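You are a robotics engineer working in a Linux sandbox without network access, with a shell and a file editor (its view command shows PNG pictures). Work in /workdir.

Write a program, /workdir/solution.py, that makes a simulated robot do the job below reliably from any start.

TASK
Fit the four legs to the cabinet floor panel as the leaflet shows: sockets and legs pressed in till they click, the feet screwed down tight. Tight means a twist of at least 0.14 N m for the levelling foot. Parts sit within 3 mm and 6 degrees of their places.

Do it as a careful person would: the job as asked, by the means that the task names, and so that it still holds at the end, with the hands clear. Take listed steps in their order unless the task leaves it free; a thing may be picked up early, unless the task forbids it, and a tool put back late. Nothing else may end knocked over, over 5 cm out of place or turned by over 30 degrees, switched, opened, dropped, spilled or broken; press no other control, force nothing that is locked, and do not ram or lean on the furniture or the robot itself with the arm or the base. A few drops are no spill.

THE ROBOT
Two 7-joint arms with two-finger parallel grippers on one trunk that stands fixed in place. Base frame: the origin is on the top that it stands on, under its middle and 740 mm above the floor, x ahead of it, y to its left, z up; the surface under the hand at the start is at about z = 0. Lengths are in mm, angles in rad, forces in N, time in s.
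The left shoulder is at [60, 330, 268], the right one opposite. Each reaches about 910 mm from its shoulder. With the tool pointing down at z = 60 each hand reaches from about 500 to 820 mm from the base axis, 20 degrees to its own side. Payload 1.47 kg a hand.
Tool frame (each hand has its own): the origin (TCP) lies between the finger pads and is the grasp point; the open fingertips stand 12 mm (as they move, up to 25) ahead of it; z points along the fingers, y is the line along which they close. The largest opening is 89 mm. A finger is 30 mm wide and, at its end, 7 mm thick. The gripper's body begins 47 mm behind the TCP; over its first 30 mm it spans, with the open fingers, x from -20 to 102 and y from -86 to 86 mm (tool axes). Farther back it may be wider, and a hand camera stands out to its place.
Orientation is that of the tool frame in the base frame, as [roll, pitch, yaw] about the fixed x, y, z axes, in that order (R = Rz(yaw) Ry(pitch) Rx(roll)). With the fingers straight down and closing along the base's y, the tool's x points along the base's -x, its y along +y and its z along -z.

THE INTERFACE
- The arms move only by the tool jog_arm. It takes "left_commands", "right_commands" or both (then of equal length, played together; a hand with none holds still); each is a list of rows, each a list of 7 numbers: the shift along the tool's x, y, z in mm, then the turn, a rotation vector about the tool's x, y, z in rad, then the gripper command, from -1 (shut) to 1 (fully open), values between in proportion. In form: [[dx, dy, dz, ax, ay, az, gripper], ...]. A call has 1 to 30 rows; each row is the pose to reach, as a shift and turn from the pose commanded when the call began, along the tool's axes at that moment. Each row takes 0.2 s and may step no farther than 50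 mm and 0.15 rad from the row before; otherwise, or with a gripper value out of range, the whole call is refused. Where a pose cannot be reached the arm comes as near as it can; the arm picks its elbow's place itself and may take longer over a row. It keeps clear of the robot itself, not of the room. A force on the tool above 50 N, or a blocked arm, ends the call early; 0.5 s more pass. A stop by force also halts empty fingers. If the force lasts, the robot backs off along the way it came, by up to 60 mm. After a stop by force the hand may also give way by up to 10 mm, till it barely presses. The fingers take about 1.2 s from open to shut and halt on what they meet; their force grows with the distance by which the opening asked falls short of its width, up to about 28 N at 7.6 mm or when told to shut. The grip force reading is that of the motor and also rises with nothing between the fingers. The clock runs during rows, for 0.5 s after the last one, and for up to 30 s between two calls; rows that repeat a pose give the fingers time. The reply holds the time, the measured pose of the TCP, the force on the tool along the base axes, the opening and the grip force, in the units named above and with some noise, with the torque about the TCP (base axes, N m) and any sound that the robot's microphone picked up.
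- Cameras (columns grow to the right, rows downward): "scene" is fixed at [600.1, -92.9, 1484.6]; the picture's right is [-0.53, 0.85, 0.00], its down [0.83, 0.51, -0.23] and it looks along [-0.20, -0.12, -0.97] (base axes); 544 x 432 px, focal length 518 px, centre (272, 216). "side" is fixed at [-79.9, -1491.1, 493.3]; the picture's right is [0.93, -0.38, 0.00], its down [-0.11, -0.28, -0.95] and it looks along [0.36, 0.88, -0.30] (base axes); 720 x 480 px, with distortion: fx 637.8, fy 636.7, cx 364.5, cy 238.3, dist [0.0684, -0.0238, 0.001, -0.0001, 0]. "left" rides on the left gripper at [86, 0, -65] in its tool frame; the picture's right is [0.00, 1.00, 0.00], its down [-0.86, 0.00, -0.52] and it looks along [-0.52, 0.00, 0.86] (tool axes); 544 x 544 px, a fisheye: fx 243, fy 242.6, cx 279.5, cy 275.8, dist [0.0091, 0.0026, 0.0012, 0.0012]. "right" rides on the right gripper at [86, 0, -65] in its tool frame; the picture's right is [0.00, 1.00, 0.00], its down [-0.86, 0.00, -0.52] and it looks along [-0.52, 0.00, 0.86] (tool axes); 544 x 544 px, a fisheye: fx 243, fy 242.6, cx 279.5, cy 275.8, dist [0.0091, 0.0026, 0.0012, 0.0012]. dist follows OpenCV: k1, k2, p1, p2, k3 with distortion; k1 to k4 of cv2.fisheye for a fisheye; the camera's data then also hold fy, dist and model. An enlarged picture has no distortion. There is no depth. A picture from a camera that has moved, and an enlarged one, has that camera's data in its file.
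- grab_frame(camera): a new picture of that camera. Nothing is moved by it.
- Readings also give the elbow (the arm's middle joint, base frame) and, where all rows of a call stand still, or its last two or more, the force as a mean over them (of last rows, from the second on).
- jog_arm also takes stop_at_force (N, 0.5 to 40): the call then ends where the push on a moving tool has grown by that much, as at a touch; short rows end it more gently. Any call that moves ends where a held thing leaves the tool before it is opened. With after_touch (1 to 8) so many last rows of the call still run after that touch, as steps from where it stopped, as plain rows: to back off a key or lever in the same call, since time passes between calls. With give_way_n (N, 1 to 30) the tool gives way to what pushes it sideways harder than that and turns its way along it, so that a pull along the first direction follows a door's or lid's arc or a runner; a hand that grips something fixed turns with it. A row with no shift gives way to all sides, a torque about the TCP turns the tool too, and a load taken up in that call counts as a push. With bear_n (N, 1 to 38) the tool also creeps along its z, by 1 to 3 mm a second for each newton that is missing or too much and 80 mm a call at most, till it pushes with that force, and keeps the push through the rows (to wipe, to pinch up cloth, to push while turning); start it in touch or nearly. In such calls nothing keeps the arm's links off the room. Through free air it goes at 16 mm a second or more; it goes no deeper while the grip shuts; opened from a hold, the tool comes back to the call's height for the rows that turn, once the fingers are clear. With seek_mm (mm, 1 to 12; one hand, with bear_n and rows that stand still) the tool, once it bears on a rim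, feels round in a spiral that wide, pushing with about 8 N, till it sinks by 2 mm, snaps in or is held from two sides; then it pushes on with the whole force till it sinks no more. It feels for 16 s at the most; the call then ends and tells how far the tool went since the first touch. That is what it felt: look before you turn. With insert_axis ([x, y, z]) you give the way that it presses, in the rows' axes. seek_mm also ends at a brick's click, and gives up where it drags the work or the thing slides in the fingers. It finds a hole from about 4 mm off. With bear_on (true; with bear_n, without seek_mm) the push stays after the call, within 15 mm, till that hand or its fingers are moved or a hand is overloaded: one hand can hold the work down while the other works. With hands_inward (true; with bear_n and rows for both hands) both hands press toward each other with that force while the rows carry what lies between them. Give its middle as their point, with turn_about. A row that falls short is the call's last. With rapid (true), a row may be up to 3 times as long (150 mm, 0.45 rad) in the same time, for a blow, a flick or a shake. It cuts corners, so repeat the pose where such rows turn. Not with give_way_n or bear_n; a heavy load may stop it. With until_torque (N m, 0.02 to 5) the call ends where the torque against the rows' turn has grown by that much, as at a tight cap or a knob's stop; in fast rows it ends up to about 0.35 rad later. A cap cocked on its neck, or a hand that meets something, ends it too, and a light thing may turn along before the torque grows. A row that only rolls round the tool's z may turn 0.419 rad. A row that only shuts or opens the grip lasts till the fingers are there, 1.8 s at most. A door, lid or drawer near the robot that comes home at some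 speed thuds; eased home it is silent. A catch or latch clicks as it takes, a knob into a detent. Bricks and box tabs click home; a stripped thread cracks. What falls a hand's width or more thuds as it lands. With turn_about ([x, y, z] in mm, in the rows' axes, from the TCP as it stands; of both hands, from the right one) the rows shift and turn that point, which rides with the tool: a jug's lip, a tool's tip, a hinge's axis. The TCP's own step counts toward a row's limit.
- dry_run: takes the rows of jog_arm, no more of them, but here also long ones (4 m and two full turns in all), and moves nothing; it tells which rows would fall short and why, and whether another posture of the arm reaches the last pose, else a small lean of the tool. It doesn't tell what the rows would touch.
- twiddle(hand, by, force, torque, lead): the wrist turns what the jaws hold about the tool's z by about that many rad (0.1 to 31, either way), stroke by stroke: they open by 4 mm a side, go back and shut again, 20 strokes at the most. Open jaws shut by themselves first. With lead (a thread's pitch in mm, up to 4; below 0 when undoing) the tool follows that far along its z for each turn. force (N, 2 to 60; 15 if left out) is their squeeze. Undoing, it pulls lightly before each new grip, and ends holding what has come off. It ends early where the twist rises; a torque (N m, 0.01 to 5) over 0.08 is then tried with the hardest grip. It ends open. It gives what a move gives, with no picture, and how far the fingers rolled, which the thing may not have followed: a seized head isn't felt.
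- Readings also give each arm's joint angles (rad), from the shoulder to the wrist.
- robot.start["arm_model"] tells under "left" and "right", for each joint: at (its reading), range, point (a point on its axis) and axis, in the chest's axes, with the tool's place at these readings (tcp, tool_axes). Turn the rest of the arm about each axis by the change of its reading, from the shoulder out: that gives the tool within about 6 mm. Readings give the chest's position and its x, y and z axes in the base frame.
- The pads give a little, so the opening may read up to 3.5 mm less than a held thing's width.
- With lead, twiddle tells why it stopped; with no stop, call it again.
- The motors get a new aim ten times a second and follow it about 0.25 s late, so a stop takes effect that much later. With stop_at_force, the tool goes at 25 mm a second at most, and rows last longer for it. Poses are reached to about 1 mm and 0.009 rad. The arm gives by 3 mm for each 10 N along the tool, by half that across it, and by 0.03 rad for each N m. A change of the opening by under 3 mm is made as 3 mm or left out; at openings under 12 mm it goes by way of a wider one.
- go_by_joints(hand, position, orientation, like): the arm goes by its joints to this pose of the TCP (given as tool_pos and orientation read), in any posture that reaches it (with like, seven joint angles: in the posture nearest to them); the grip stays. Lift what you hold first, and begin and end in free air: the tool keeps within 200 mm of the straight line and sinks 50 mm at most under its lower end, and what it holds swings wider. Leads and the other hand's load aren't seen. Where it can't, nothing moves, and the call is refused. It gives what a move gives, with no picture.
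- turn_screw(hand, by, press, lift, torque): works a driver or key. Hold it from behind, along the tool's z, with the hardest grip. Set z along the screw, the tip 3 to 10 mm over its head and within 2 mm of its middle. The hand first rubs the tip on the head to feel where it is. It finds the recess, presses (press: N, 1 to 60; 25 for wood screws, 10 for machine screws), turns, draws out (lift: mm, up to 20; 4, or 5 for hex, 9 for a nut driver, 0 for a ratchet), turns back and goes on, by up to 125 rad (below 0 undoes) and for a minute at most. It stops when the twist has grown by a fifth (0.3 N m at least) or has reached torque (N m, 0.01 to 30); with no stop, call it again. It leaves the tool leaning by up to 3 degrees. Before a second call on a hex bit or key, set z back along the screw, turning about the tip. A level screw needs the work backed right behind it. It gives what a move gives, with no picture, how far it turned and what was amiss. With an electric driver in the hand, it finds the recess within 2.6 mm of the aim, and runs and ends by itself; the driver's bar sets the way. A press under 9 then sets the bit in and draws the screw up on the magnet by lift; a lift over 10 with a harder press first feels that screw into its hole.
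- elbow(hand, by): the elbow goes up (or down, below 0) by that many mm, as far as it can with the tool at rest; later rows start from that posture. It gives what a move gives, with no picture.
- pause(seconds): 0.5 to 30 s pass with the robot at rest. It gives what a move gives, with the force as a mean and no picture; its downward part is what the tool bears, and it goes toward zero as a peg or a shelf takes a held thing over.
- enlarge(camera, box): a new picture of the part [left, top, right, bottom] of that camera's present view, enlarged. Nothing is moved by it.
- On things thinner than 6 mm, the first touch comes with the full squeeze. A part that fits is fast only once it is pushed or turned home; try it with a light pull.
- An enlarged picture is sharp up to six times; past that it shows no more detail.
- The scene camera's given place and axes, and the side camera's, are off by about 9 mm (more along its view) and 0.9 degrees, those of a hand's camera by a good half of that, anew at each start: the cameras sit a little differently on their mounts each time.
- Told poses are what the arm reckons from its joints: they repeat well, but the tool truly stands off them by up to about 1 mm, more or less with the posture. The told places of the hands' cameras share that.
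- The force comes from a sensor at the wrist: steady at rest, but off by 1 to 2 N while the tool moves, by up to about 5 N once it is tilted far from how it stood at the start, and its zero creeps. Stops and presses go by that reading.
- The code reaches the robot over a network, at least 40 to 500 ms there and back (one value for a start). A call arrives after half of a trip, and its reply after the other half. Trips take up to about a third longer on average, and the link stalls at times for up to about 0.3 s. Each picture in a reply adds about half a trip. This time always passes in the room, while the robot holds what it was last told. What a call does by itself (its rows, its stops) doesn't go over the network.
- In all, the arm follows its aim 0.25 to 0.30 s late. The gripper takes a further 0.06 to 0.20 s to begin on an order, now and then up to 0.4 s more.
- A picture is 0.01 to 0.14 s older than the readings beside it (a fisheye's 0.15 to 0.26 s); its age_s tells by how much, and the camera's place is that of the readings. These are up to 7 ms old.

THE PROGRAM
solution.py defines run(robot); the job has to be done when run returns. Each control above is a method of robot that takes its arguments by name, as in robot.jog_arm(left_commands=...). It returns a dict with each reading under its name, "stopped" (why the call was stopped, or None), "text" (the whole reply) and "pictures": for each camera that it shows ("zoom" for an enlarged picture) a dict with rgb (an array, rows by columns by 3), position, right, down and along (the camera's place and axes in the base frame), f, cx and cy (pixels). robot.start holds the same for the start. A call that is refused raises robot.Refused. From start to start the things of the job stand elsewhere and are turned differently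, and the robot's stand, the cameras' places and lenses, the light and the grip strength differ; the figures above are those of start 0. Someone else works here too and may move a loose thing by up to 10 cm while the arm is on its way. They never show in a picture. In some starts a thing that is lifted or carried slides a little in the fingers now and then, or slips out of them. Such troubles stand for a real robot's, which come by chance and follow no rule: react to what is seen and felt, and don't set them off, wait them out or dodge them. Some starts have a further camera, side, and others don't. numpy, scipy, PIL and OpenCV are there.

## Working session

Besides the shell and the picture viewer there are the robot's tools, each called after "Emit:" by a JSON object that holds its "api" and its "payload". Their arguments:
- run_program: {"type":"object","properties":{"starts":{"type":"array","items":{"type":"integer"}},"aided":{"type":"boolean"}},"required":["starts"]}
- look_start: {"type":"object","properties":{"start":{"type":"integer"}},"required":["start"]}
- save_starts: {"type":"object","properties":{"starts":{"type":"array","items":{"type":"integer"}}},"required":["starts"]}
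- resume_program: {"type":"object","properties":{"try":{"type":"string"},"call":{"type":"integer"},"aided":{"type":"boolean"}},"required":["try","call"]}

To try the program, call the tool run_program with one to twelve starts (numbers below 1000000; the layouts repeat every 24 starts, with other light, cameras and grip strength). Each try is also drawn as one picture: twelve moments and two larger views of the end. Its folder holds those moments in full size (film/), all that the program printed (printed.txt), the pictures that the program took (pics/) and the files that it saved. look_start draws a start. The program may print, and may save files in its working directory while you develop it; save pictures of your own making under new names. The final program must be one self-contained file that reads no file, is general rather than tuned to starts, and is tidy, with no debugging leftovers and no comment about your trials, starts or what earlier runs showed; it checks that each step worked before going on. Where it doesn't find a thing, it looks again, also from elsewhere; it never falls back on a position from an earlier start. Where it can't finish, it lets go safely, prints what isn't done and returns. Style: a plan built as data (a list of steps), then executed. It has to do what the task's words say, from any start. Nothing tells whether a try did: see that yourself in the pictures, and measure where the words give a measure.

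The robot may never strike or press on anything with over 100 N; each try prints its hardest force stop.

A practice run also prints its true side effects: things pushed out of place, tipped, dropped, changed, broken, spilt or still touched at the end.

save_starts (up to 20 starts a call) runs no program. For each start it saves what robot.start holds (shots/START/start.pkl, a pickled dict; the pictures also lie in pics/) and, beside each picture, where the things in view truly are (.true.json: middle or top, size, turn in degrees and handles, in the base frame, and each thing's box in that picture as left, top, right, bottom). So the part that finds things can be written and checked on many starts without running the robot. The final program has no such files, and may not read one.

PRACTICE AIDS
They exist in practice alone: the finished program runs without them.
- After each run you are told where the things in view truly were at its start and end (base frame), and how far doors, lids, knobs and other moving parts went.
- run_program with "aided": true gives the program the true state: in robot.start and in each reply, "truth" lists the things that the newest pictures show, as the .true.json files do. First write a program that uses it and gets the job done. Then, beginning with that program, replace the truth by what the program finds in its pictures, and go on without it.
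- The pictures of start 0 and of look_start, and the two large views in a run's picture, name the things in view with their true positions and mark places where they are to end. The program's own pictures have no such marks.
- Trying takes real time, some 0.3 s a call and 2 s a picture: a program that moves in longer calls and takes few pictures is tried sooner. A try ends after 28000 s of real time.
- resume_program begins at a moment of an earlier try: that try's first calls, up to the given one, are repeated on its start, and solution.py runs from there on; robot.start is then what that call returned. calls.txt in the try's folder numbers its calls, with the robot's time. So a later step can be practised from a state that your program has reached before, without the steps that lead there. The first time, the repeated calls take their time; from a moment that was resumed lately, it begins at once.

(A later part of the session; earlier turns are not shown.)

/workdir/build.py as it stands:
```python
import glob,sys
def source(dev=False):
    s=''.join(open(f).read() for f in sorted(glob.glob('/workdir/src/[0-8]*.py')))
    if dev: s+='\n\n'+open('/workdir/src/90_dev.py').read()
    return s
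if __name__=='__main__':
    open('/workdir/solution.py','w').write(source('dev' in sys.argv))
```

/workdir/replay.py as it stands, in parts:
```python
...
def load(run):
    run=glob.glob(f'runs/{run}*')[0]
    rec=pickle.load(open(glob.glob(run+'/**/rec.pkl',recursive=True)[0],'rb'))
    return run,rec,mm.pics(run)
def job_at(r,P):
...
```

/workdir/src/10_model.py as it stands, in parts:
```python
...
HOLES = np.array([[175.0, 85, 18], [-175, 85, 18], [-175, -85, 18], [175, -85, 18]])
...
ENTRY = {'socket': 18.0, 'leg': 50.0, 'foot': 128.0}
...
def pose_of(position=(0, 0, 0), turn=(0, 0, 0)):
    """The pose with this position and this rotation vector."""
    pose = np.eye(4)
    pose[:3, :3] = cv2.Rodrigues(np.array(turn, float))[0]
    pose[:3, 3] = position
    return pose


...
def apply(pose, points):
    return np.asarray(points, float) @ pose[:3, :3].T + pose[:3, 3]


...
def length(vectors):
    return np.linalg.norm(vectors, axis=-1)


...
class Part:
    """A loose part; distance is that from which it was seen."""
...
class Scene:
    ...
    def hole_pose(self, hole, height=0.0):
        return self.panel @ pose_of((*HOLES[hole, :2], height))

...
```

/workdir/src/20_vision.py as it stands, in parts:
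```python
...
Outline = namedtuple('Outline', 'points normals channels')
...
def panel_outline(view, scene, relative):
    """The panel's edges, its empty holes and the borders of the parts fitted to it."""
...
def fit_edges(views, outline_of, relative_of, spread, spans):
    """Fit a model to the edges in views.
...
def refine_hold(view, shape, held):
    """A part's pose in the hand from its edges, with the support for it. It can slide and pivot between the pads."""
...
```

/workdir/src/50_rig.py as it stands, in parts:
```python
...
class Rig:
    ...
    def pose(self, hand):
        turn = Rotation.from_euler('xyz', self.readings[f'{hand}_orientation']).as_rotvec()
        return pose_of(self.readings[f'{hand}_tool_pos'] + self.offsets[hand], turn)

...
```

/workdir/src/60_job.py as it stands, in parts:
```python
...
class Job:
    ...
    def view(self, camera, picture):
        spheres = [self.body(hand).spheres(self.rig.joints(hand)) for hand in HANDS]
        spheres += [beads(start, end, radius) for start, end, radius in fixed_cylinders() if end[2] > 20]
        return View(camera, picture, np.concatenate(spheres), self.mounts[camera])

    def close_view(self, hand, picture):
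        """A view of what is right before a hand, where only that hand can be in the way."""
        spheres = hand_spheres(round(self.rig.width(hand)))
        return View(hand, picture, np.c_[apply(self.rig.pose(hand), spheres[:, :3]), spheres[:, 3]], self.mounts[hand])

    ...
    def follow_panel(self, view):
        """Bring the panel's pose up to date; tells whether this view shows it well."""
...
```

```bash
cd /workdir; grep -v "refine_panel\|pic " runs/017_start3/printed.txt | sed -n '/== press in socket 1/,/== press in leg 2/p' | cut -c1-175 | sed 's/ q\[.*\] dq/ dq/' | head -130
```

```text
== press in socket 1 (call 59, real 63s)
    transfer (0.1s) right s0(316,171)r356e1.4 angle 0 open 62.0 cost 1.1 hole [309.47 -83.12] spot None
  #60 t96 go_ r [317.1 171.  142.3] tilt0 w88.7 F[-0.8, 0.1, -0.4]  dq0.02 dp1.9
    notice (0.5s) s0(176,210)r241e0.6 f0(404,234)r243e0.8 f0(317,73)r279e1.4 s0(315,170)r228e0.4 | loose fffflllllssss doubts 6
  #63 t100 jog r [314.1 170.  103.4] tilt0 w61.9 F[-0.5, -0.1, -0.2] 
  #64 t103 jog r [316.4 170.1  44.3] tilt0 w61.9 F[-0.6, 0.3, -0.2] {'stop_at_force': 6.0}
  #65 t105 jog r [316.4 169.9  44. ] tilt0 w40.5 F[-0.7, 0.2, -0.2] 
  #66 t107 jog r [315.7 169.4 144. ] tilt0 w40.5 F[-0.5, -0.1, -0.9] 
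  #67 t109 go_ r [309.6 -82.8 115.4] tilt0 w40.5 F[-0.7, 0.3, -0.4]  dq0.01 dp1.2
    refine_hold (0.0s) end [ 0.22  0.   44.3 ] d [-0.34  0.06 -0.97] tilt -0.2 sup 0.92 hits 29
  #70 t112 jog r [311.3 -82.9  96. ] tilt0 w40.5 F[-0.5, -0.1, -0.2] 
  #71 t114 jog r [310.7 -83.4  67. ] tilt0 w40.5 F[-0.2, 0.2, -0.2] {'stop_at_force': 5.0}
  #72 t115 jog r [309.7 -83.   65.6] tilt0 w40.5 F[-0.6, 0.3, -0.2] 
  #73 t117 jog r [310.9 -83.1  51.4] tilt0 w40.5 F[-0.7, 0.1, 0.4] {'stop_at_force': 5.0} STOP stopped in row 7 (right hand): touch
  #74 t121 jog r [311.6 -82.1  45.7] tilt0 w40.5 F[-12.2, -10.1, 38.2] {'bear_n': 38.0} heard=snap
  #75 t123 jog r [310.9 -82.4  45.8] tilt0 w56.4 F[-0.6, 0.0, -0.2] 
  #76 t125 jog r [311.  -83.5 126. ] tilt0 w56.4 F[-0.6, 0.3, -0.1] 
  #77 t126 jog r [310.6 -82.2 126.2] tilt0 w88.3 F[-0.7, 0.3, -0.2] 
    seat_error (0.0s) 0.2 sup 0.96
    notice (0.4s) f0(316,72)r214e0.6 l0(147,6,-95)r276e3.2 l0(299,-538,179)r732e3.6 | loose fffflllllsss doubts 7
Done: press in socket 1
== press in socket 2 (call 79, real 96s)
    transfer (0.5s) right s0(113,-501)r449e2.3 angle -30 open 62.0 cost 1.8 hole [ 293.79 -433.3 ] spot None
  #80 t131 go_ r [ 323.6 -388.9  127.9] tilt15 w88.3 F[-0.7, 0.1, -0.1]  dq0.01 dp2.2
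  #81 t134 go_ r [ 119.1 -508.3  146.8] tilt30 w88.3 F[-0.6, 0.3, -0.1]  dq0.04 dp2.1
    notice (0.1s) s0(115,-502)r201e1.1 | loose fffflllllsss doubts 7
  #84 t137 jog r [ 119.1 -510.4  108.8] tilt30 w61.6 F[-0.7, 0.0, 0.1] 
  #85 t140 jog r [ 119.5 -511.1   48.1] tilt30 w61.6 F[-0.9, 0.5, -0.1] {'stop_at_force': 6.0}
  #86 t143 jog r [ 119.5 -511.    48.1] tilt30 w40.5 F[-0.6, 0.3, 0.3] 
  #87 t144 jog r [ 119.7 -511.   149.1] tilt30 w40.5 F[-0.3, 0.2, -0.5] 
  #88 t147 go_ r [ 303.  -433.9  120.7] tilt30 w40.5 F[-0.7, 0.2, -0.5]  dq0.03 dp0.8
    refine_hold (0.0s) end [15.4   0.   46.61] d [-0.44  0.01 -0.04] tilt 0.1 sup 0.83 hits 33
  #91 t151 jog r [ 304.  -433.1  100.8] tilt30 w40.5 F[-0.7, 0.2, -0.3] 
  #92 t153 jog r [ 302.6 -433.4   70.3] tilt30 w40.5 F[-0.5, 0.1, -0.1] {'stop_at_force': 5.0}
  #93 t154 jog r [ 302.4 -433.2   70.1] tilt30 w40.5 F[-0.6, 0.2, -0.2] 
  #94 t156 jog r [ 302.6 -433.    55.3] tilt30 w40.5 F[-0.7, 0.4, 0.8] {'stop_at_force': 5.0} STOP stopped in row 7 (right hand): touch
  #95 t160 jog r [ 304.  -433.8   50.1] tilt31 w40.5 F[-10.5, 2.5, 38.0] {'bear_n': 38.0} heard=snap
  #96 t162 jog r [ 303.9 -433.7   50.1] tilt31 w56.8 F[-0.6, 0.1, -0.1] 
  #97 t163 jog r [ 301.8 -432.3  134.7] tilt30 w56.8 F[-0.4, 0.2, 0.7] 
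  #98 t165 jog r [ 301.7 -432.5  133.5] tilt30 w88.7 F[-0.8, 0.3, 0.0] 
    seat_error (0.0s) 0.1 sup 0.89
    notice (0.2s) l0(143,17,82)r552e11.2 s0(275,-706)r381e4.7 l0(305,-536,176)r203e9.1 l0(179,-686,51)r367e12.5 | loose fffflllllss doubts 7
Done: press in socket 2
== press in socket 3 (call 100, real 126s)
    transfer (0.1s) right s0(275,-706)r381e4.7 angle 0 open 62.0 cost 1.0 hole [ 461.92 -439.65] spot None
  #101 t170 go_ r [ 276.4 -704.7  142.7] tilt0 w88.7 F[-0.8, 0.5, 0.0]  dq0.11 dp1.8
    notice (0.3s) f0(460,-660)r288e2.1 s0(271,-707)r229e0.8 f0(458,-548)r350e1.8 l0(168,-692,62)r270e0.4 l0(295,-533,177)r395e2.6 | loose fffflllllss doubts 7
  #104 t174 jog r [ 269.7 -708.1  103.3] tilt0 w61.6 F[-0.6, 0.4, -0.1] 
  #105 t178 jog r [ 271.1 -706.8   43.2] tilt0 w61.6 F[-0.6, 0.3, -0.1] {'stop_at_force': 6.0}
  #106 t180 jog r [ 271.1 -706.9   43.5] tilt0 w41.6 F[-0.7, 0.4, 0.2] 
  #107 t182 jog r [ 271.4 -706.8  143.6] tilt0 w41.6 F[-0.7, 0.4, -0.4] 
  #108 t184 go_ r [ 461.6 -440.4  115.3] tilt0 w41.6 F[-0.8, 0.7, -0.3]  dq0.39 dp1.5
  #109 t186 go_ r [ 461.9 -439.8  114.9] tilt0 w41.6 F[-0.8, 0.6, -0.4]  dq0.39 dp1.6
  #110 t188 go_ r [ 461.9 -439.9  115. ] tilt0 w41.6 F[-0.6, 0.6, -0.4]  dq0.39 dp1.5
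  #111 t189 go_ r [ 461.9 -439.9  114.9] tilt0 w41.6 F[-0.7, 0.6, -0.4]  dq0.39 dp1.6
press in socket 3: the right arm does not take up the posture asked for
  #112 t191 go_ r [ 318.8 -760.7  142.1] tilt0 w41.6 F[-0.7, 0.2, -0.2]  dq0.04 dp1.8
  #113 t196 jog r [ 320.6 -759.3   43.4] tilt0 w41.2 F[-0.3, 0.4, 0.5] {'stop_at_force': 5.0} STOP stopped in row 4 (right hand): touch
  #114 t198 jog r [ 320.6 -759.3   43.4] tilt0 w57.6 F[-0.4, 0.4, 0.0] 
  #115 t199 jog r [ 321.  -758.9  143. ] tilt0 w57.2 F[-0.5, 0.2, -0.5] 
    transfer (0.2s) right s0(176,210)r241e0.6 angle -15 open 62.0 cost 1.8 hole [ 460.49 -438.3 ] spot None
  #116 t202 go_ r [ 582.3 -310.   303.1] tilt16 w57.6 F[-0.8, 0.3, 0.0]  dq0.13 dp1.1
  #117 t204 go_ r [181.  213.4 145.3] tilt15 w57.6 F[-0.4, 0.6, 0.0]  dq0.02 dp1.6
  #118 t206 jog r [181.2 213.3 145.8] tilt15 w88.7 F[-0.3, 0.3, 0.1] 
    notice (0.1s) f0(318,75)r268e3.1 s0(177,212)r218e1.0 l0(152,8,81)r334e2.0 | loose fffflllllss doubts 7
  #121 t209 jog r [181.7 214.2 106.8] tilt15 w61.9 F[-0.5, 0.6, -0.1] 
  #122 t212 jog r [181.5 214.4  46.7] tilt15 w61.9 F[-0.3, 0.5, 0.2] {'stop_at_force': 6.0}
  #123 t214 jog r [181.6 214.4  46.9] tilt15 w40.5 F[-0.3, 0.3, 0.4] 
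  #124 t216 jog r [181.2 214.3 147.3] tilt15 w40.5 F[-0.6, 0.5, 0.0] 
  #125 t218 go_ r [481.8 -77.5 177.8] tilt14 w40.5 F[-0.5, 0.2, -0.7]  dq0.01 dp2.0
  #126 t220 go_ r [ 463.9 -442.7  198.5] tilt15 w40.5 F[-0.6, 0.5, -0.1]  dq0.06 dp1.4
  #127 t221 go_ r [ 464.9 -442.   118.7] tilt15 w40.5 F[-0.2, 0.5, 0.4]  dq0.06 dp1.4
    refine_hold (0.0s) end [ 6.54  0.   46.56] d [-0.47  0.05 -0.33] tilt 0.2 sup 0.98 hits 33
  #130 t224 jog r [ 465.6 -445.3   99.3] tilt15 w40.5 F[-0.5, 0.4, -0.2] 
  #131 t226 jog r [ 466.6 -445.8   69.1] tilt15 w40.5 F[-0.6, 0.4, -0.1] {'stop_at_force': 5.0}
  #132 t227 jog r [ 466.6 -445.9   68.1] tilt15 w40.5 F[-0.7, 0.7, -0.3] 
  #133 t229 jog r [ 466.4 -446.1   54.3] tilt15 w40.5 F[-0.6, 0.4, 1.0] {'stop_at_force': 5.0} STOP stopped in row 7 (right hand): touch
  #134 t233 jog r [ 467.3 -447.2   49. ] tilt15 w40.5 F[-13.1, 4.7, 37.0] {'bear_n': 38.0} heard=snap
  #135 t236 jog r [ 466.7 -447.3   48.8] tilt15 w56.4 F[-0.5, 0.7, 0.3] 
  #136 t237 jog r [ 465.3 -446.2  128.1] tilt15 w56.4 F[-1.3, 0.5, -0.3] 
  #137 t238 jog r [ 465.7 -446.1  127.7] tilt15 w88.3 F[-0.3, 0.6, 0.1] 
    seat_error (0.0s) 0.4 sup 0.94
    notice (0.3s) f0(460,-549)r187e1.2 f0(312,80)r668e9.4 l0(548,108,59)r651e7.8 l0(296,-537,177)r298e1.2 l0(144,13,83)r693e8.4 | loose ffffllllls doubts 7
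Done: press in socket 3
== press in socket 4 (call 139, real 176s)
    transfer (0.4s) right s0(320,-760)r229e1.0 angle 0 open 62.0 cost 0.9 hole [478.1  -92.01] spot None
  #140 t243 go_ r [ 321.2 -759.3  142.3] tilt0 w88.3 F[-0.3, 0.5, -0.1]  dq0.04 dp1.8
    notice (0.3s) s0(321,-759)r229e1.0 l0(168,-692,61)r298e0.4 f0(459,-547)r537e1.7 l0(295,-533,176)r385e2.8 | loose ffffllllls doubts 7
press in socket 4: the socket has to be taken in another way
    transfer (0.4s) right s0(321,-759)r229e1.0 angle 0 open 62.0 cost 0.9 hole [476.16 -87.84] spot None
  #143 t247 go_ r [ 321.1 -759.4  142.2] tilt0 w88.3 F[-0.5, 0.6, -0.1]  dq0.03 dp1.4
    notice (0.2s) s0(321,-759)r229e1.0 l0(166,-692,-122)r300e1.6 l0(295,-533,176)r381e2.7 f0(458,-547)r544e1.7 | loose ffffllllls doubts 7
  #146 t251 jog r [ 321.5 -758.9  103.5] tilt0 w61.6 F[-0.5, 0.5, 0.0] 
  #147 t254 jog r [ 321.3 -758.8   43.3] tilt0 w61.6 F[-0.4, 0.6, 0.1] {'stop_at_force': 6.0}
  #148 t256 jog r [ 321.3 -758.6   43.2] tilt0 w42.4 F[-0.4, 0.7, 0.2] 
  #149 t258 jog r [ 321.3 -758.5  144.1] tilt0 w42.4 F[-0.5, 0.4, -0.2] 
  #150 t260 go_ r [ 405.6 -430.8  120.9] tilt20 w42.4 F[-0.3, 0.5, -0.2]  dq0.13 dp1.3
  #151 t262 go_ r [475.9 -87.  115.4] tilt0 w42.4 F[-0.4, 0.8, 0.0]  dq0.01 dp1.4
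    refine_hold (0.0s) end [ 0.25  0.   43.3 ] d [ 0.6   0.04 -0.61] tilt -0.4 sup 0.76 hits 24
  #154 t265 jog r [478.7 -92.1  95.2] tilt0 w42.4 F[-0.6, 0.6, -0.2] 
  #155 t267 jog r [478.1 -91.4  65.8] tilt1 w42.4 F[-0.5, 0.6, -0.1] {'stop_at_force': 5.0}
  #156 t268 jog r [478.8 -92.1  64.8] tilt0 w42.4 F[-0.3, 0.8, -0.2] 
  #157 t270 jog r [479.  -92.   50.8] tilt0 w42.4 F[-0.9, 0.0, 0.7] {'stop_at_force': 5.0} STOP stopped in row 7 (right hand): touch
  #158 t274 jog r [480.2 -92.2  46. ] tilt0 w42.4 F[-15.9, -9.8, 37.7] {'bear_n': 38.0} heard=snap
  #159 t276 jog r [479.4 -92.6  46.1] tilt0 w58.3 F[-0.2, 0.5, -0.2] 
  #160 t277 jog r [477.9 -92.2 123.6] tilt1 w58.3 F[-0.4, 0.2, -0.1] 
  #161 t279 jog r [478.2 -91.9 123.9] tilt1 w88.7 F[-0.3, 0.3, -0.1] 
    seat_error (0.0s) 0.3 sup 0.96
    notice (0.4s) f0(401,234)r424e2.0 l0(549,103,58)r290e2.2 l0(305,-529,1)r637e11.2 l0(143,8,-119)r629e7.4 | loose fffflllll doubts 7
Done: press in socket 4
== press in leg 1 (call 163, real 206s)
    transfer (0.8s) right l0(152,8,81)r334e2.0 angle -60 open 52.5 cost 1.9 hole [309.24 -84.7 ] spot None
  #164 t284 go_ r [346.7 -21.9 135.7] tilt20 w88.7 F[-0.2, 0.4, -0.1]  dq0.01 dp1.6
  #165 t286 go_ r [233.3  -0.3 100.3] tilt32 w88.7 F[0.1, 0.3, -0.2]  dq0.02 dp1.8
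  #166 t288 go_ r [154.5  19.8 132.5] tilt30 w88.7 F[0.0, 0.3, -0.3]  dq0.01 dp0.9
    notice (0.2s) l0(150,9,81)r237e1.3 s2(526,77,60)r654e34.2!! | loose fffflllll doubts 7
  #169 t292 jog r [151.6  20.2  92.3] tilt30 w52.8 F[-0.5, 0.1, -0.4] 
  #170 t295 jog r [152.6  21.2  32.4] tilt30 w52.8 F[-0.1, 0.6, -0.4] {'stop_at_force': 6.0}
  #171 t297 jog r [152.6  21.3  32.7] tilt30 w32.5 F[0.0, 0.8, -0.1] 
  #172 t299 jog r [152.6  21.6 133. ] tilt30 w32.5 F[0.1, 0.4, -0.9] 
  #173 t302 go_ r [239.6 -42.6 107.1] tilt55 w32.5 F[-0.1, 0.2, -0.7]  dq0.00 dp1.5
  #174 t304 go_ r [321.3 -73.  168.1] tilt60 w32.5 F[-0.1, 0.5, -0.7]  dq0.02 dp1.1
    refine_hold (0.0s) end [48.    0.   46.19] d [-0.12  0.07  0.78] tilt -0.4 sup 0.73 hits 42
  #177 t307 jog r [322.8 -71.6 150.4] tilt60 w32.5 F[-0.3, 0.4, -0.7] 
  #178 t309 jog r [322.1 -71.1 119.7] tilt60 w32.5 F[0.0, 0.5, -0.9] {'stop_at_force': 5.0}
  #179 t310 jog r [322.5 -71.5 119.7] tilt59 w32.5 F[-0.1, 0.4, -0.8] 
  #180 t313 jog r [322.2 -71.5  90.3] tilt60 w32.5 F[-0.4, 0.0, 0.5] {'stop_at_force': 5.0} STOP stopped in row 12 (right hand): touch
  #181 t317 jog r [323.2 -71.2  87.2] tilt61 w32.5 F[-5.3, -4.9, 37.1] {'bear_n': 38.0} heard=snap
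  #182 t319 jog r [323.2 -71.3  87.1] tilt61 w48.1 F[-0.2, 0.5, 0.0] 
  #183 t321 jog r [321.3 -72.1 168. ] tilt60 w48.5 F[-0.1, 0.3, -0.4] 
```

```bash
cd /workdir; grep -v "refine_panel" runs/017_start3/printed.txt | sed -n '/== screw down foot 1/,/== screw down foot 3/p' | cut -c1-330 | head -60; grep "#108 " runs/017_start3/printed.txt; grep -n "twiddle" runs/017_start3/calls.txt | cut -c1-400
```

```text
== screw down foot 1 (call 262, real 339s)
    transfer (0.1s) left f0(405,235)r309e2.9 angle 0 open 77.0 cost 0.9 hole [311.34 -84.04] spot None
  #263 t480 go_ l [404.  236.6 137.6] tilt0 w88.3 F[-0.3, -0.2, 0.4]  q[ 0.1  -0.25  0.16  2.58  0.06  0.81  0.74] dq0.00 dp1.7
  #265 pic 44 left
    notice (0.1s) f0(403,234)r227e1.4 f0(316,74)r470e2.2 | loose ffffl doubts 13
  #266 t483 jog l [402.8 234.5  98.1] tilt0 w77.1 F[-0.3, 0.0, 0.3] 
  #267 t486 jog l [403.6 234.   38.9] tilt0 w77.1 F[-0.4, 0.3, 0.0] {'stop_at_force': 6.0}
  #268 t488 jog l [403.4 234.1  38.7] tilt0 w56.0 F[-0.4, 0.4, 0.4] 
  #269 t490 jog l [403.4 233.7 139. ] tilt0 w56.0 F[-0.4, 0.3, -0.2] 
  #270 t493 go_ l [311.6 -82.6 220.5] tilt0 w56.0 F[-0.5, 0.2, 0.0]  q[ 0.67  0.06  0.37  1.99 -0.02  1.09  1.26] dq0.11 dp1.9
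  #272 pic 45 left
    refine_hold (0.0s) end [-0.21  0.   38.9 ] d [ 0.18 -0.07 -0.18] tilt 1.6 sup 0.82 hits 37
  #273 t496 jog l [310.6 -84.7 201.6] tilt2 w56.0 F[-0.1, 0.4, -0.2] 
  #274 t498 jog l [312.3 -84.3 172.4] tilt2 w56.0 F[-0.4, 0.4, 0.4] {'stop_at_force': 5.0}
  #275 t500 jog l [311.7 -83.8 170.5] tilt2 w56.0 F[-0.5, 0.4, 0.0] 
  #276 t502 jog l [311.4 -84.7 148.3] tilt2 w56.0 F[-0.7, 0.3, 0.9] {'stop_at_force': 5.0} STOP stopped in row 10 (left hand): touch
  #277 t582 twi l [311.7 -83.7 140.4] tilt2 w69.5 F[-0.7, 0.3, 0.2] {'by': 31, 'torque': 0.25} fingers rolled=18.762 strokes=8 STOP the twist at the wrist rose to the torque asked for
  #278 t584 jog l [311.7 -83.7 140.3] tilt2 w85.7 F[-0.7, 0.3, 0.0] 
  #279 t585 jog l [310.9 -83.4 235.5] tilt2 w85.7 F[-0.7, 0.1, 0.3] 
  #280 t586 jog l [311.2 -83.3 235.3] tilt2 w88.7 F[-0.5, 0.4, 0.2] 
  #282 pic 46 left
    seat_error (0.0s) -1.5 sup 0.69
    notice (0.1s) f0(317,74)r385e1.7 | loose fffl doubts 13
Done: screw down foot 1
== screw down foot 2 (call 282, real 408s)
    transfer (0.1s) right f0(460,-660)r316e2.5 angle 0 open 77.0 cost 1.0 hole [ 292.67 -433.2 ] spot None
  #283 t591 go_ l [416.5 238.8 292.9] tilt7 w88.7 F[-0.4, 0.3, 0.1]  q[-0.01 -0.36  0.28  2.19 -0.01  1.33 -0.64] dq0.02 dp0.9
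  #284 t593 go_ l [280.5 450.  312.1] tilt0 w88.7 F[-0.6, 0.3, 0.5]  q[-0.5  -0.79  0.    2.45  0.    1.49  0.  ] dq0.01 dp1.4
  #285 t595 go_ r [ 461.6 -659.6  137.4] tilt0 w88.7 F[-0.2, 0.2, -0.2]  q[-0.65  0.26 -0.04  1.98  0.02  0.9   0.08] dq0.01 dp1.9
  #287 pic 47 right
    notice (0.2s) f0(461,-661)r223e1.3 f0(458,-548)r281e1.8 | loose fffl doubts 13
  #288 t599 jog r [ 460.9 -660.8   98.9] tilt0 w76.8 F[0.1, -0.2, -0.3] 
  #289 t602 jog r [ 460.9 -660.9   38.4] tilt0 w76.8 F[0.2, -0.3, -0.4] {'stop_at_force': 6.0}
  #290 t604 jog r [ 460.9 -660.9   38.8] tilt0 w57.2 F[0.2, -0.3, -0.1] 
  #291 t606 jog r [ 460.6 -660.6  138.1] tilt0 w57.2 F[-0.1, -0.1, -0.7] 
  #292 t608 go_ r [ 293.6 -432.5  220.6] tilt0 w57.2 F[-0.1, -0.2, -0.3]  q[-0.37 -0.78 -0.04  2.7  -0.03  1.22 -0.08] dq0.01 dp1.5
  #294 pic 48 right
    refine_hold (0.0s) end [-0.09  0.   38.43] d [ 0.82 -0.12  0.02] tilt 1.4 sup 0.85 hits 38
  #295 t611 jog r [ 293.9 -434.1  201.7] tilt1 w57.2 F[0.1, -0.3, -0.2] 
  #296 t613 jog r [ 294.5 -434.3  171.2] tilt1 w57.2 F[0.2, -0.2, -0.3] {'stop_at_force': 5.0}
  #297 t614 jog r [ 294.  -432.7  170.3] tilt1 w57.2 F[0.3, -0.1, -1.1] 
  #298 t616 jog r [ 294.6 -433.9  164.5] tilt1 w57.2 F[0.4, -0.9, -1.2] {'stop_at_force': 5.0} STOP stopped in row 5 (right hand): touch
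  #299 t631 jog r [ 286.5 -441.5  148.6] tilt1 w57.2 F[7.0, -1.1, 6.6] {'bear_n': 10, 'seek_mm': 5} he first touch=[-7.7, -7.7, -0.1]
  #300 t710 twi r [ 284.9 -439.   141.7] tilt2 w70.9 F[0.2, -0.2, -0.4] {'by': 31, 'torque': 0.25} fingers rolled=18.954 strokes=8 STOP the twist at the wrist rose to the torque asked for
  #301 t711 jog r [ 284.9 -439.   141.7] tilt2 w86.8 F[0.2, -0.1, -0.3] 
  #302 t713 jog r [ 284.1 -438.7  236. ] tilt2 w86.8 F[0.4, 0.2, -0.3] 
  #303 t714 jog r [ 285.1 -438.7  236.8] tilt2 w86.8 F[0.4, -0.2, -0.4] 
  #305 pic 49 right
    seat_error (0.0s) -1.1 sup 0.69
    notice (0.2s) f0(459,-548)r411e1.2 f0(314,76)r887e4.8 | loose ffl doubts 13
Done: screw down foot 2
== screw down foot 3 (call 305, real 494s)
  #108 t184 go_ r [ 461.6 -440.4  115.3] tilt0 w41.6 F[-0.8, 0.7, -0.3]  q[-0.58 -0.01  0.31  2.4   0.01  0.75 -0.23] dq0.39 dp1.5
277:277 582.1 s twiddle
300:300 710.0 s twiddle
321:321 808.7 s twiddle
322:322 835.3 s twiddle
343:343 943.7 s twiddle
```

```bash
cd /workdir; cat > solution.py <<'EOF'
import numpy as np
def show(tag,r):
    print(tag, r['t'], r['left_tool_pos'], r['left_joint angles'], r['left_gripper_width'], r['left_force'], r['left_moment'], r.get('fingers rolled'), r.get('strokes'), r.get('stopped'))
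def run(robot):
    show('start',robot.start)
    for by in (1.0,1.0,1.0,2.0,2.0,3.0):
        r=robot.twiddle(hand='left',by=by,force=20,torque=0.25,lead=3.0); show(f'tw{by}',r)
    print(r['text'])
    for k in range(8):
        w=r['left_gripper_width']; g=2*70/89-1
        r=robot.jog_arm(left_commands=[[0,0,0,0,0,-0.4*(i+1),g] for i in range(4)]); show('back',r)
        r=robot.twiddle(hand='left',by=1.6,force=20,torque=0.25,lead=3.0); show('tw1.6',r)
        if r['stopped']: break
EOF
```

```text
(no output)
```

Emit:
{"api": "resume_program", "payload": {"try": "runs/017_start3", "call": 276, "aided": true}}

```text
start 3: the program ran to its end; ended at 654 s after 18 calls; force stops 0; side effects: none; picture: runs/018_start3/film.png
truly, at the start (base frame, mm): cabinet floor panel middle [386.0, -263.0, 9.0], turned -93.0 degrees; corner socket middle [315.0, 170.0, 22.0], turned -168.0 degrees; threaded leg middle [150.0, 8.0, 16.0], turned 81.0 degrees; levelling foot middle [403.0, 233.0, 20.0], turned 19.0 degrees; corner socket middle [114.0, -503.0, 22.0], turned -133.0 degrees; threaded leg middle [168.0, -692.0, 16.0], turned -123.0 degrees; levelling foot middle [461.0, -662.0, 20.0], turned -64.0 degrees; corner socket middle [176.0, 211.0, 22.0], turned -78.0 degrees; threaded leg middle [550.0, 101.0, 16.0], turned 58.0 degrees; levelling foot middle [316.0, 72.0, 20.0], turned -122.0 degrees; corner socket middle [271.0, -708.0, 22.0], turned -126.0 degrees; threaded leg middle [296.0, -536.0, 16.0], turned 176.0 degrees; levelling foot middle [459.0, -549.0, 20.0], turned -162.0 degrees
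truly, at the end (base frame, mm): cabinet floor panel middle [388.0, -264.0, 9.0], turned -92.0 degrees; corner socket middle [311.0, -86.0, 28.0], turned 141.0 degrees; threaded leg middle [311.0, -86.0, 76.0], turned 32.0 degrees; levelling foot middle [311.0, -86.0, 121.0], turned -6.0 degrees; corner socket middle [296.0, -436.0, 28.0], turned -74.0 degrees; threaded leg middle [296.0, -436.0, 76.0], turned -32.0 degrees; levelling foot middle [461.0, -662.0, 20.0], turned -64.0 degrees; corner socket middle [465.0, -443.0, 28.0], turned -155.0 degrees; threaded leg middle [481.0, -93.0, 76.0], turned 42.0 degrees; levelling foot middle [316.0, 72.0, 20.0], turned -122.0 degrees; corner socket middle [481.0, -93.0, 28.0], turned -23.0 degrees; threaded leg middle [465.0, -443.0, 76.0], turned -60.0 degrees; levelling foot middle [459.0, -549.0, 20.0], turned -162.0 degrees; leaflet middle [657.0, -340.0, 133.0], turned -93.0 degrees
on: [-3.127, -0.024, 2.803]
left_force: [-0.6, 0.3, 0.2]
left_mean force: [-0.54, 0.23, 0.24]
left_moment: [-0.07, -0.09, 0.02]
left_gripper_width: 69.9
left_grasp_force: 0.1
left_joint angles: [-0.016, 0.325, 1.096, 2.086, -0.325, 0.939, -2.222]
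left_elbow: [177.1, 284.9, 538.1]
right_tool_pos: [102.1, -576.8, 313.6]
right_orientation: [-3.14, -0.003, -1.396]
right_force: [0.4, -0.2, -0.3]
right_mean force: [0.38, -0.19, -0.39]
right_moment: [0.04, 0.08, -0.01]
right_gripper_width: 88.7
right_grasp_force: 0.0
right_joint angles: [-1.354, -0.801, -0.031, 2.45, -0.021, 1.491, 0.021]
right_elbow: [21.0, -160.0, 509.1]
chest position: [0.2, 0.1, 267.9]
chest axes: [[1.0, 0.0, 0.0], [0.0, 1.0, 0.0], [0.0, 0.0, 1.0]]
fingers rolled: 3.002
strokes: 3
back 589.4 [311.1, -85.7, 145.7] [0.227, 0.222, 0.824, 2.1, -0.171, 0.902, -0.731] 69.9 [-0.8, 0.5, 0.4] [-0.1, -0.11, 0.02] None None None
tw1.6 597.4 [310.6, -86.5, 145.2] [0.065, 0.278, 1.004, 2.096, -0.264, 0.911, -2.262] 69.9 [-0.4, 0.5, 0.4] [-0.09, -0.08, 0.02] 1.606 2 None
back 599.0 [311.1, -86.3, 145.1] [0.295, 0.213, 0.754, 2.096, -0.154, 0.901, -0.745] 69.9 [-0.8, -0.2, 0.1] [-0.01, -0.12, 0.02] None None None
tw1.6 607.1 [310.1, -85.8, 144.7] [0.12, 0.253, 0.941, 2.101, -0.225, 0.904, -2.292] 70.5 [-0.6, 0.2, 0.4] [-0.05, -0.1, 0.01] 1.606 2 None
back 608.7 [310.3, -86.0, 144.8] [0.335, 0.204, 0.712, 2.098, -0.134, 0.901, -0.759] 70.5 [-0.6, 0.6, 0.5] [-0.12, -0.09, 0.01] None None None
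tw1.6 616.8 [311.0, -86.1, 143.9] [0.141, 0.251, 0.918, 2.1, -0.22, 0.904, -2.3] 70.5 [-0.6, 0.2, 0.1] [-0.05, -0.1, 0.01] 1.606 2 None
back 618.3 [311.2, -86.4, 144.4] [0.351, 0.202, 0.695, 2.1, -0.136, 0.897, -0.759] 70.5 [-0.6, -0.1, 0.3] [-0.01, -0.08, 0.01] None None None
tw1.6 626.7 [311.5, -86.5, 143.7] [0.161, 0.248, 0.899, 2.098, -0.218, 0.904, -2.304] 70.5 [-0.5, 0.3, -0.1] [-0.06, -0.07, 0.02] 1.606 2 None
back 628.5 [311.5, -85.9, 143.9] [0.365, 0.199, 0.681, 2.103, -0.133, 0.894, -0.757] 70.5 [-0.5, 0.4, -0.3] [-0.07, -0.08, 0.02] None None None
tw1.6 636.5 [311.7, -85.9, 143.5] [0.173, 0.244, 0.883, 2.098, -0.209, 0.902, -2.311] 70.9 [-0.7, 0.4, 0.1] [-0.08, -0.11, 0.02] 1.606 2 None
back 638.1 [311.6, -86.1, 143.8] [0.375, 0.201, 0.668, 2.1, -0.129, 0.895, -0.759] 70.9 [-0.8, 0.1, 0.0] [-0.05, -0.12, 0.02] None None None
tw1.6 653.4 [311.5, -85.9, 143.4] [0.368, 0.211, 0.677, 2.087, -0.133, 0.913, -0.911] 70.9 [-0.5, 0.5, 0.2] [-0.09, -0.07, 0.02] 0.82 2 the twist at the wrist rose to the torque asked for
```

```bash
cd /workdir; head -8 runs/018_start3/printed.txt | cut -c1-250; grep "#27[0-6] " runs/017_start3/printed.txt | cut -c1-200 | head -1
```

```text
start 502.3 [311.2, -85.9, 149.6] [0.777, 0.154, 0.248, 2.098, -0.016, 0.901, 1.25] 56.0 [-0.7, 0.3, 0.9] [0.0, -0.1, 0.02] None None stopped in row 10 (left hand): the force on the tool changed by as much as was asked; the commanded pose now lies on
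tw1.0 508.7 [311.2, -85.5, 149.1] [0.696, 0.157, 0.332, 2.1, -0.03, 0.899, 0.262] 69.9 [-0.3, 0.1, 0.3] [-0.03, -0.05, 0.02] 0.995 1 None
tw1.0 515.6 [311.1, -86.0, 148.4] [0.613, 0.162, 0.419, 2.1, -0.049, 0.897, -0.728] 69.9 [-0.5, 0.1, 0.2] [-0.04, -0.07, 0.02] 0.995 1 None
tw1.0 522.6 [311.3, -85.6, 148.2] [0.525, 0.171, 0.51, 2.098, -0.075, 0.901, -1.707] 69.9 [-0.6, 0.4, 0.6] [-0.08, -0.09, 0.02] 0.995 1 None
tw2.0 539.1 [311.2, -85.2, 147.2] [0.422, 0.185, 0.618, 2.098, -0.106, 0.902, -2.627] 69.5 [-0.4, 0.4, 0.4] [-0.08, -0.07, 0.02] 2.007 2 None
tw2.0 563.0 [311.1, -85.7, 147.1] [-0.024, 0.316, 1.107, 2.094, -0.325, 0.93, -2.354] 69.9 [-0.3, 0.0, 0.3] [-0.01, -0.06, 0.02] 2.007 3 None
tw3.0 587.8 [311.9, -85.8, 146.3] [-0.016, 0.325, 1.096, 2.086, -0.325, 0.939, -2.222] 69.9 [-0.6, 0.3, 0.2] [-0.07, -0.09, 0.02] 3.002 3 None
t: 587.8
  #270 t493 go_ l [311.6 -82.6 220.5] tilt0 w56.0 F[-0.5, 0.2, 0.0]  q[ 0.67  0.06  0.37  1.99 -0.02  1.09  1.26] dq0.11 dp1.9
```

```bash
cd /workdir; export OMP_NUM_THREADS=1 OPENBLAS_NUM_THREADS=1; cat > t_hole.py <<'EOF'
from replay import *
def local(view,scene,hole,spread=2.0):
    def outline(view,relative):
        o=panel_outline(view,scene,relative)
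        near=length(o.points[:,:2]-HOLES[hole,:2])<35
        if scene.fitted[hole]: near&=o.points[:,2]>ENTRY[('socket','leg','foot')[len(scene.fitted[hole])]]-35
        return Outline(*(c[near] for c in o))
    values,support,hits=fit_edges([view],outline,lambda view,values:view.to_camera@pose_of((*values,0))@scene.panel,(spread,spread),(5,3,2))
    return scene.hole_pose(hole)[:2,3]+values,support,hits
E=[]
for a in sys.argv[1:]:
  run,rec,P=load(a)
  for r in rec:
    if not r['load']: continue
    j,pic=job_at(r,P); v=j.view(r['camera'],pic); j.follow_panel(v); sc=j.scene
    tool=j.rig.pose(r['camera']); end=(tool@j.load.grasp.pose)[:3,3]
    hole=int(np.argmin(length(apply(sc.panel,HOLES)[:,:2]-end[:2])))
    g=sc.hole_pose(hole)[:2,3]; l,sup,hits=local(v,sc,hole)
    T=[t for t in r['truth'] if t['name'] in('corner socket','threaded leg') and length(g-t['centre'][:2])<8 and t['centre'][2] in(27,28,29,75,76,77)]
    if T: t=np.array(T[-1]['centre'][:2])
    else:
        # truth of the socket once it is in
        t=None
        for r2 in rec:
            if r2['n']==r['n']+1:
                T=[t for t in r2['truth'] if t['name']=='corner socket' and length(g-t['centre'][:2])<12]
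                if T: t=np.array(T[0]['centre'][:2])
        if t is None: continue
    held=[x for x in r['truth'] if length(np.array(x['centre'])-tool[:3,3])<70 and x['centre'][2]>65 and x['name'].split()[-1]==j.load.part.kind]
    h2,s2,_=refine_hold(j.close_view(r['camera'],pic),j.load.part.shape,j.load.grasp.pose)
    mid=Part(j.load.part.kind,0,tool@h2).middle
    he=(mid-held[0]['centre']) if held else np.zeros(3)
    print(a,r['n'],j.load.part.kind,hole,'global',g-t,'local',l-t,f'sup {sup:.2f} hits {hits:.0f}','held',he)
    E.append((length(g-t),length(l-t),length(g-t-he[:2]),length(l-t-he[:2])))
print(np.sqrt((np.array(E)**2).mean(0)))
EOF
python3 t_hole.py 017_start3 017_start18
```

```text
017_start3 19 socket 0 global [0.76 0.81] local [0.75 1.21] sup 0.79 hits 14 held [0.01 0.42 0.81]
017_start3 22 socket 1 global [0.22 0.35] local [0.4  0.47] sup 0.78 hits 19 held [ 0.64  0.63 -0.3 ]
017_start3 26 socket 2 global [1.11 0.64] local [1.12 0.64] sup 0.74 hits 18 held [0.77 0.17 0.24]
017_start3 30 socket 3 global [ 0.71 -0.09] local [ 0.92 -0.25] sup 0.78 hits 18 held [-0.04  0.06  0.91]
017_start3 33 leg 0 global [1.45 1.65] local [1.42 1.65] sup 0.87 hits 62 held [1.22 1.07 0.16]
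017_start3 36 leg 1 global [0.31 0.14] local [0.27 0.16] sup 0.90 hits 63 held [0.32 0.17 1.08]
017_start3 39 leg 2 global [ 1.34 -0.21] local [1.11 0.04] sup 0.89 hits 62 held [ 0.12 -0.5   0.88]
017_start3 42 leg 3 global [1.15 1.32] local [1.01 1.23] sup 0.90 hits 62 held [0.05 1.58 1.15]
017_start3 45 foot 0 global [-0.51  1.53] local [-0.83  1.44] sup 0.60 hits 16 held [-0.06  0.63 -0.25]
017_start3 48 foot 1 global [0.16 1.29] local [-0.12  1.04] sup 0.87 hits 24 held [0.09 0.38 0.41]
017_start3 51 foot 2 global [0.13 1.07] local [0.55 1.13] sup 0.93 hits 27 held [0.49 0.78 0.74]
017_start3 54 foot 3 global [0.01 1.78] local [-0.18  1.6 ] sup 0.71 hits 19 held [ 0.5   1.41 -0.1 ]
017_start18 19 socket 0 global [1.41 0.03] local [1.48 0.22] sup 0.88 hits 21 held [ 1.74  0.57 -0.11]
017_start18 22 socket 1 global [ 0.76 -0.22] local [1.05 0.04] sup 0.78 hits 19 held [1.22 0.32 0.7 ]
017_start18 25 socket 2 global [1.26 0.56] local [1.39 0.59] sup 0.84 hits 15 held [0.86 0.35 0.68]
017_start18 28 socket 3 global [0.82 1.24] local [1.12 1.19] sup 0.83 hits 12 held [-0.21  1.32  0.35]
017_start18 32 leg 0 global [ 1.36 -0.71] local [ 1.17 -0.49] sup 0.92 hits 63 held [0.27 0.59 0.78]
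017_start18 36 leg 1 global [2.87 1.52] local [2.49 1.11] sup 0.88 hits 62 held [2.17 1.37 0.07]
017_start18 39 leg 2 global [1.36 2.86] local [1.37 2.85] sup 0.84 hits 60 held [0.71 2.55 0.16]
[1.65 1.61 0.85 0.82]
```

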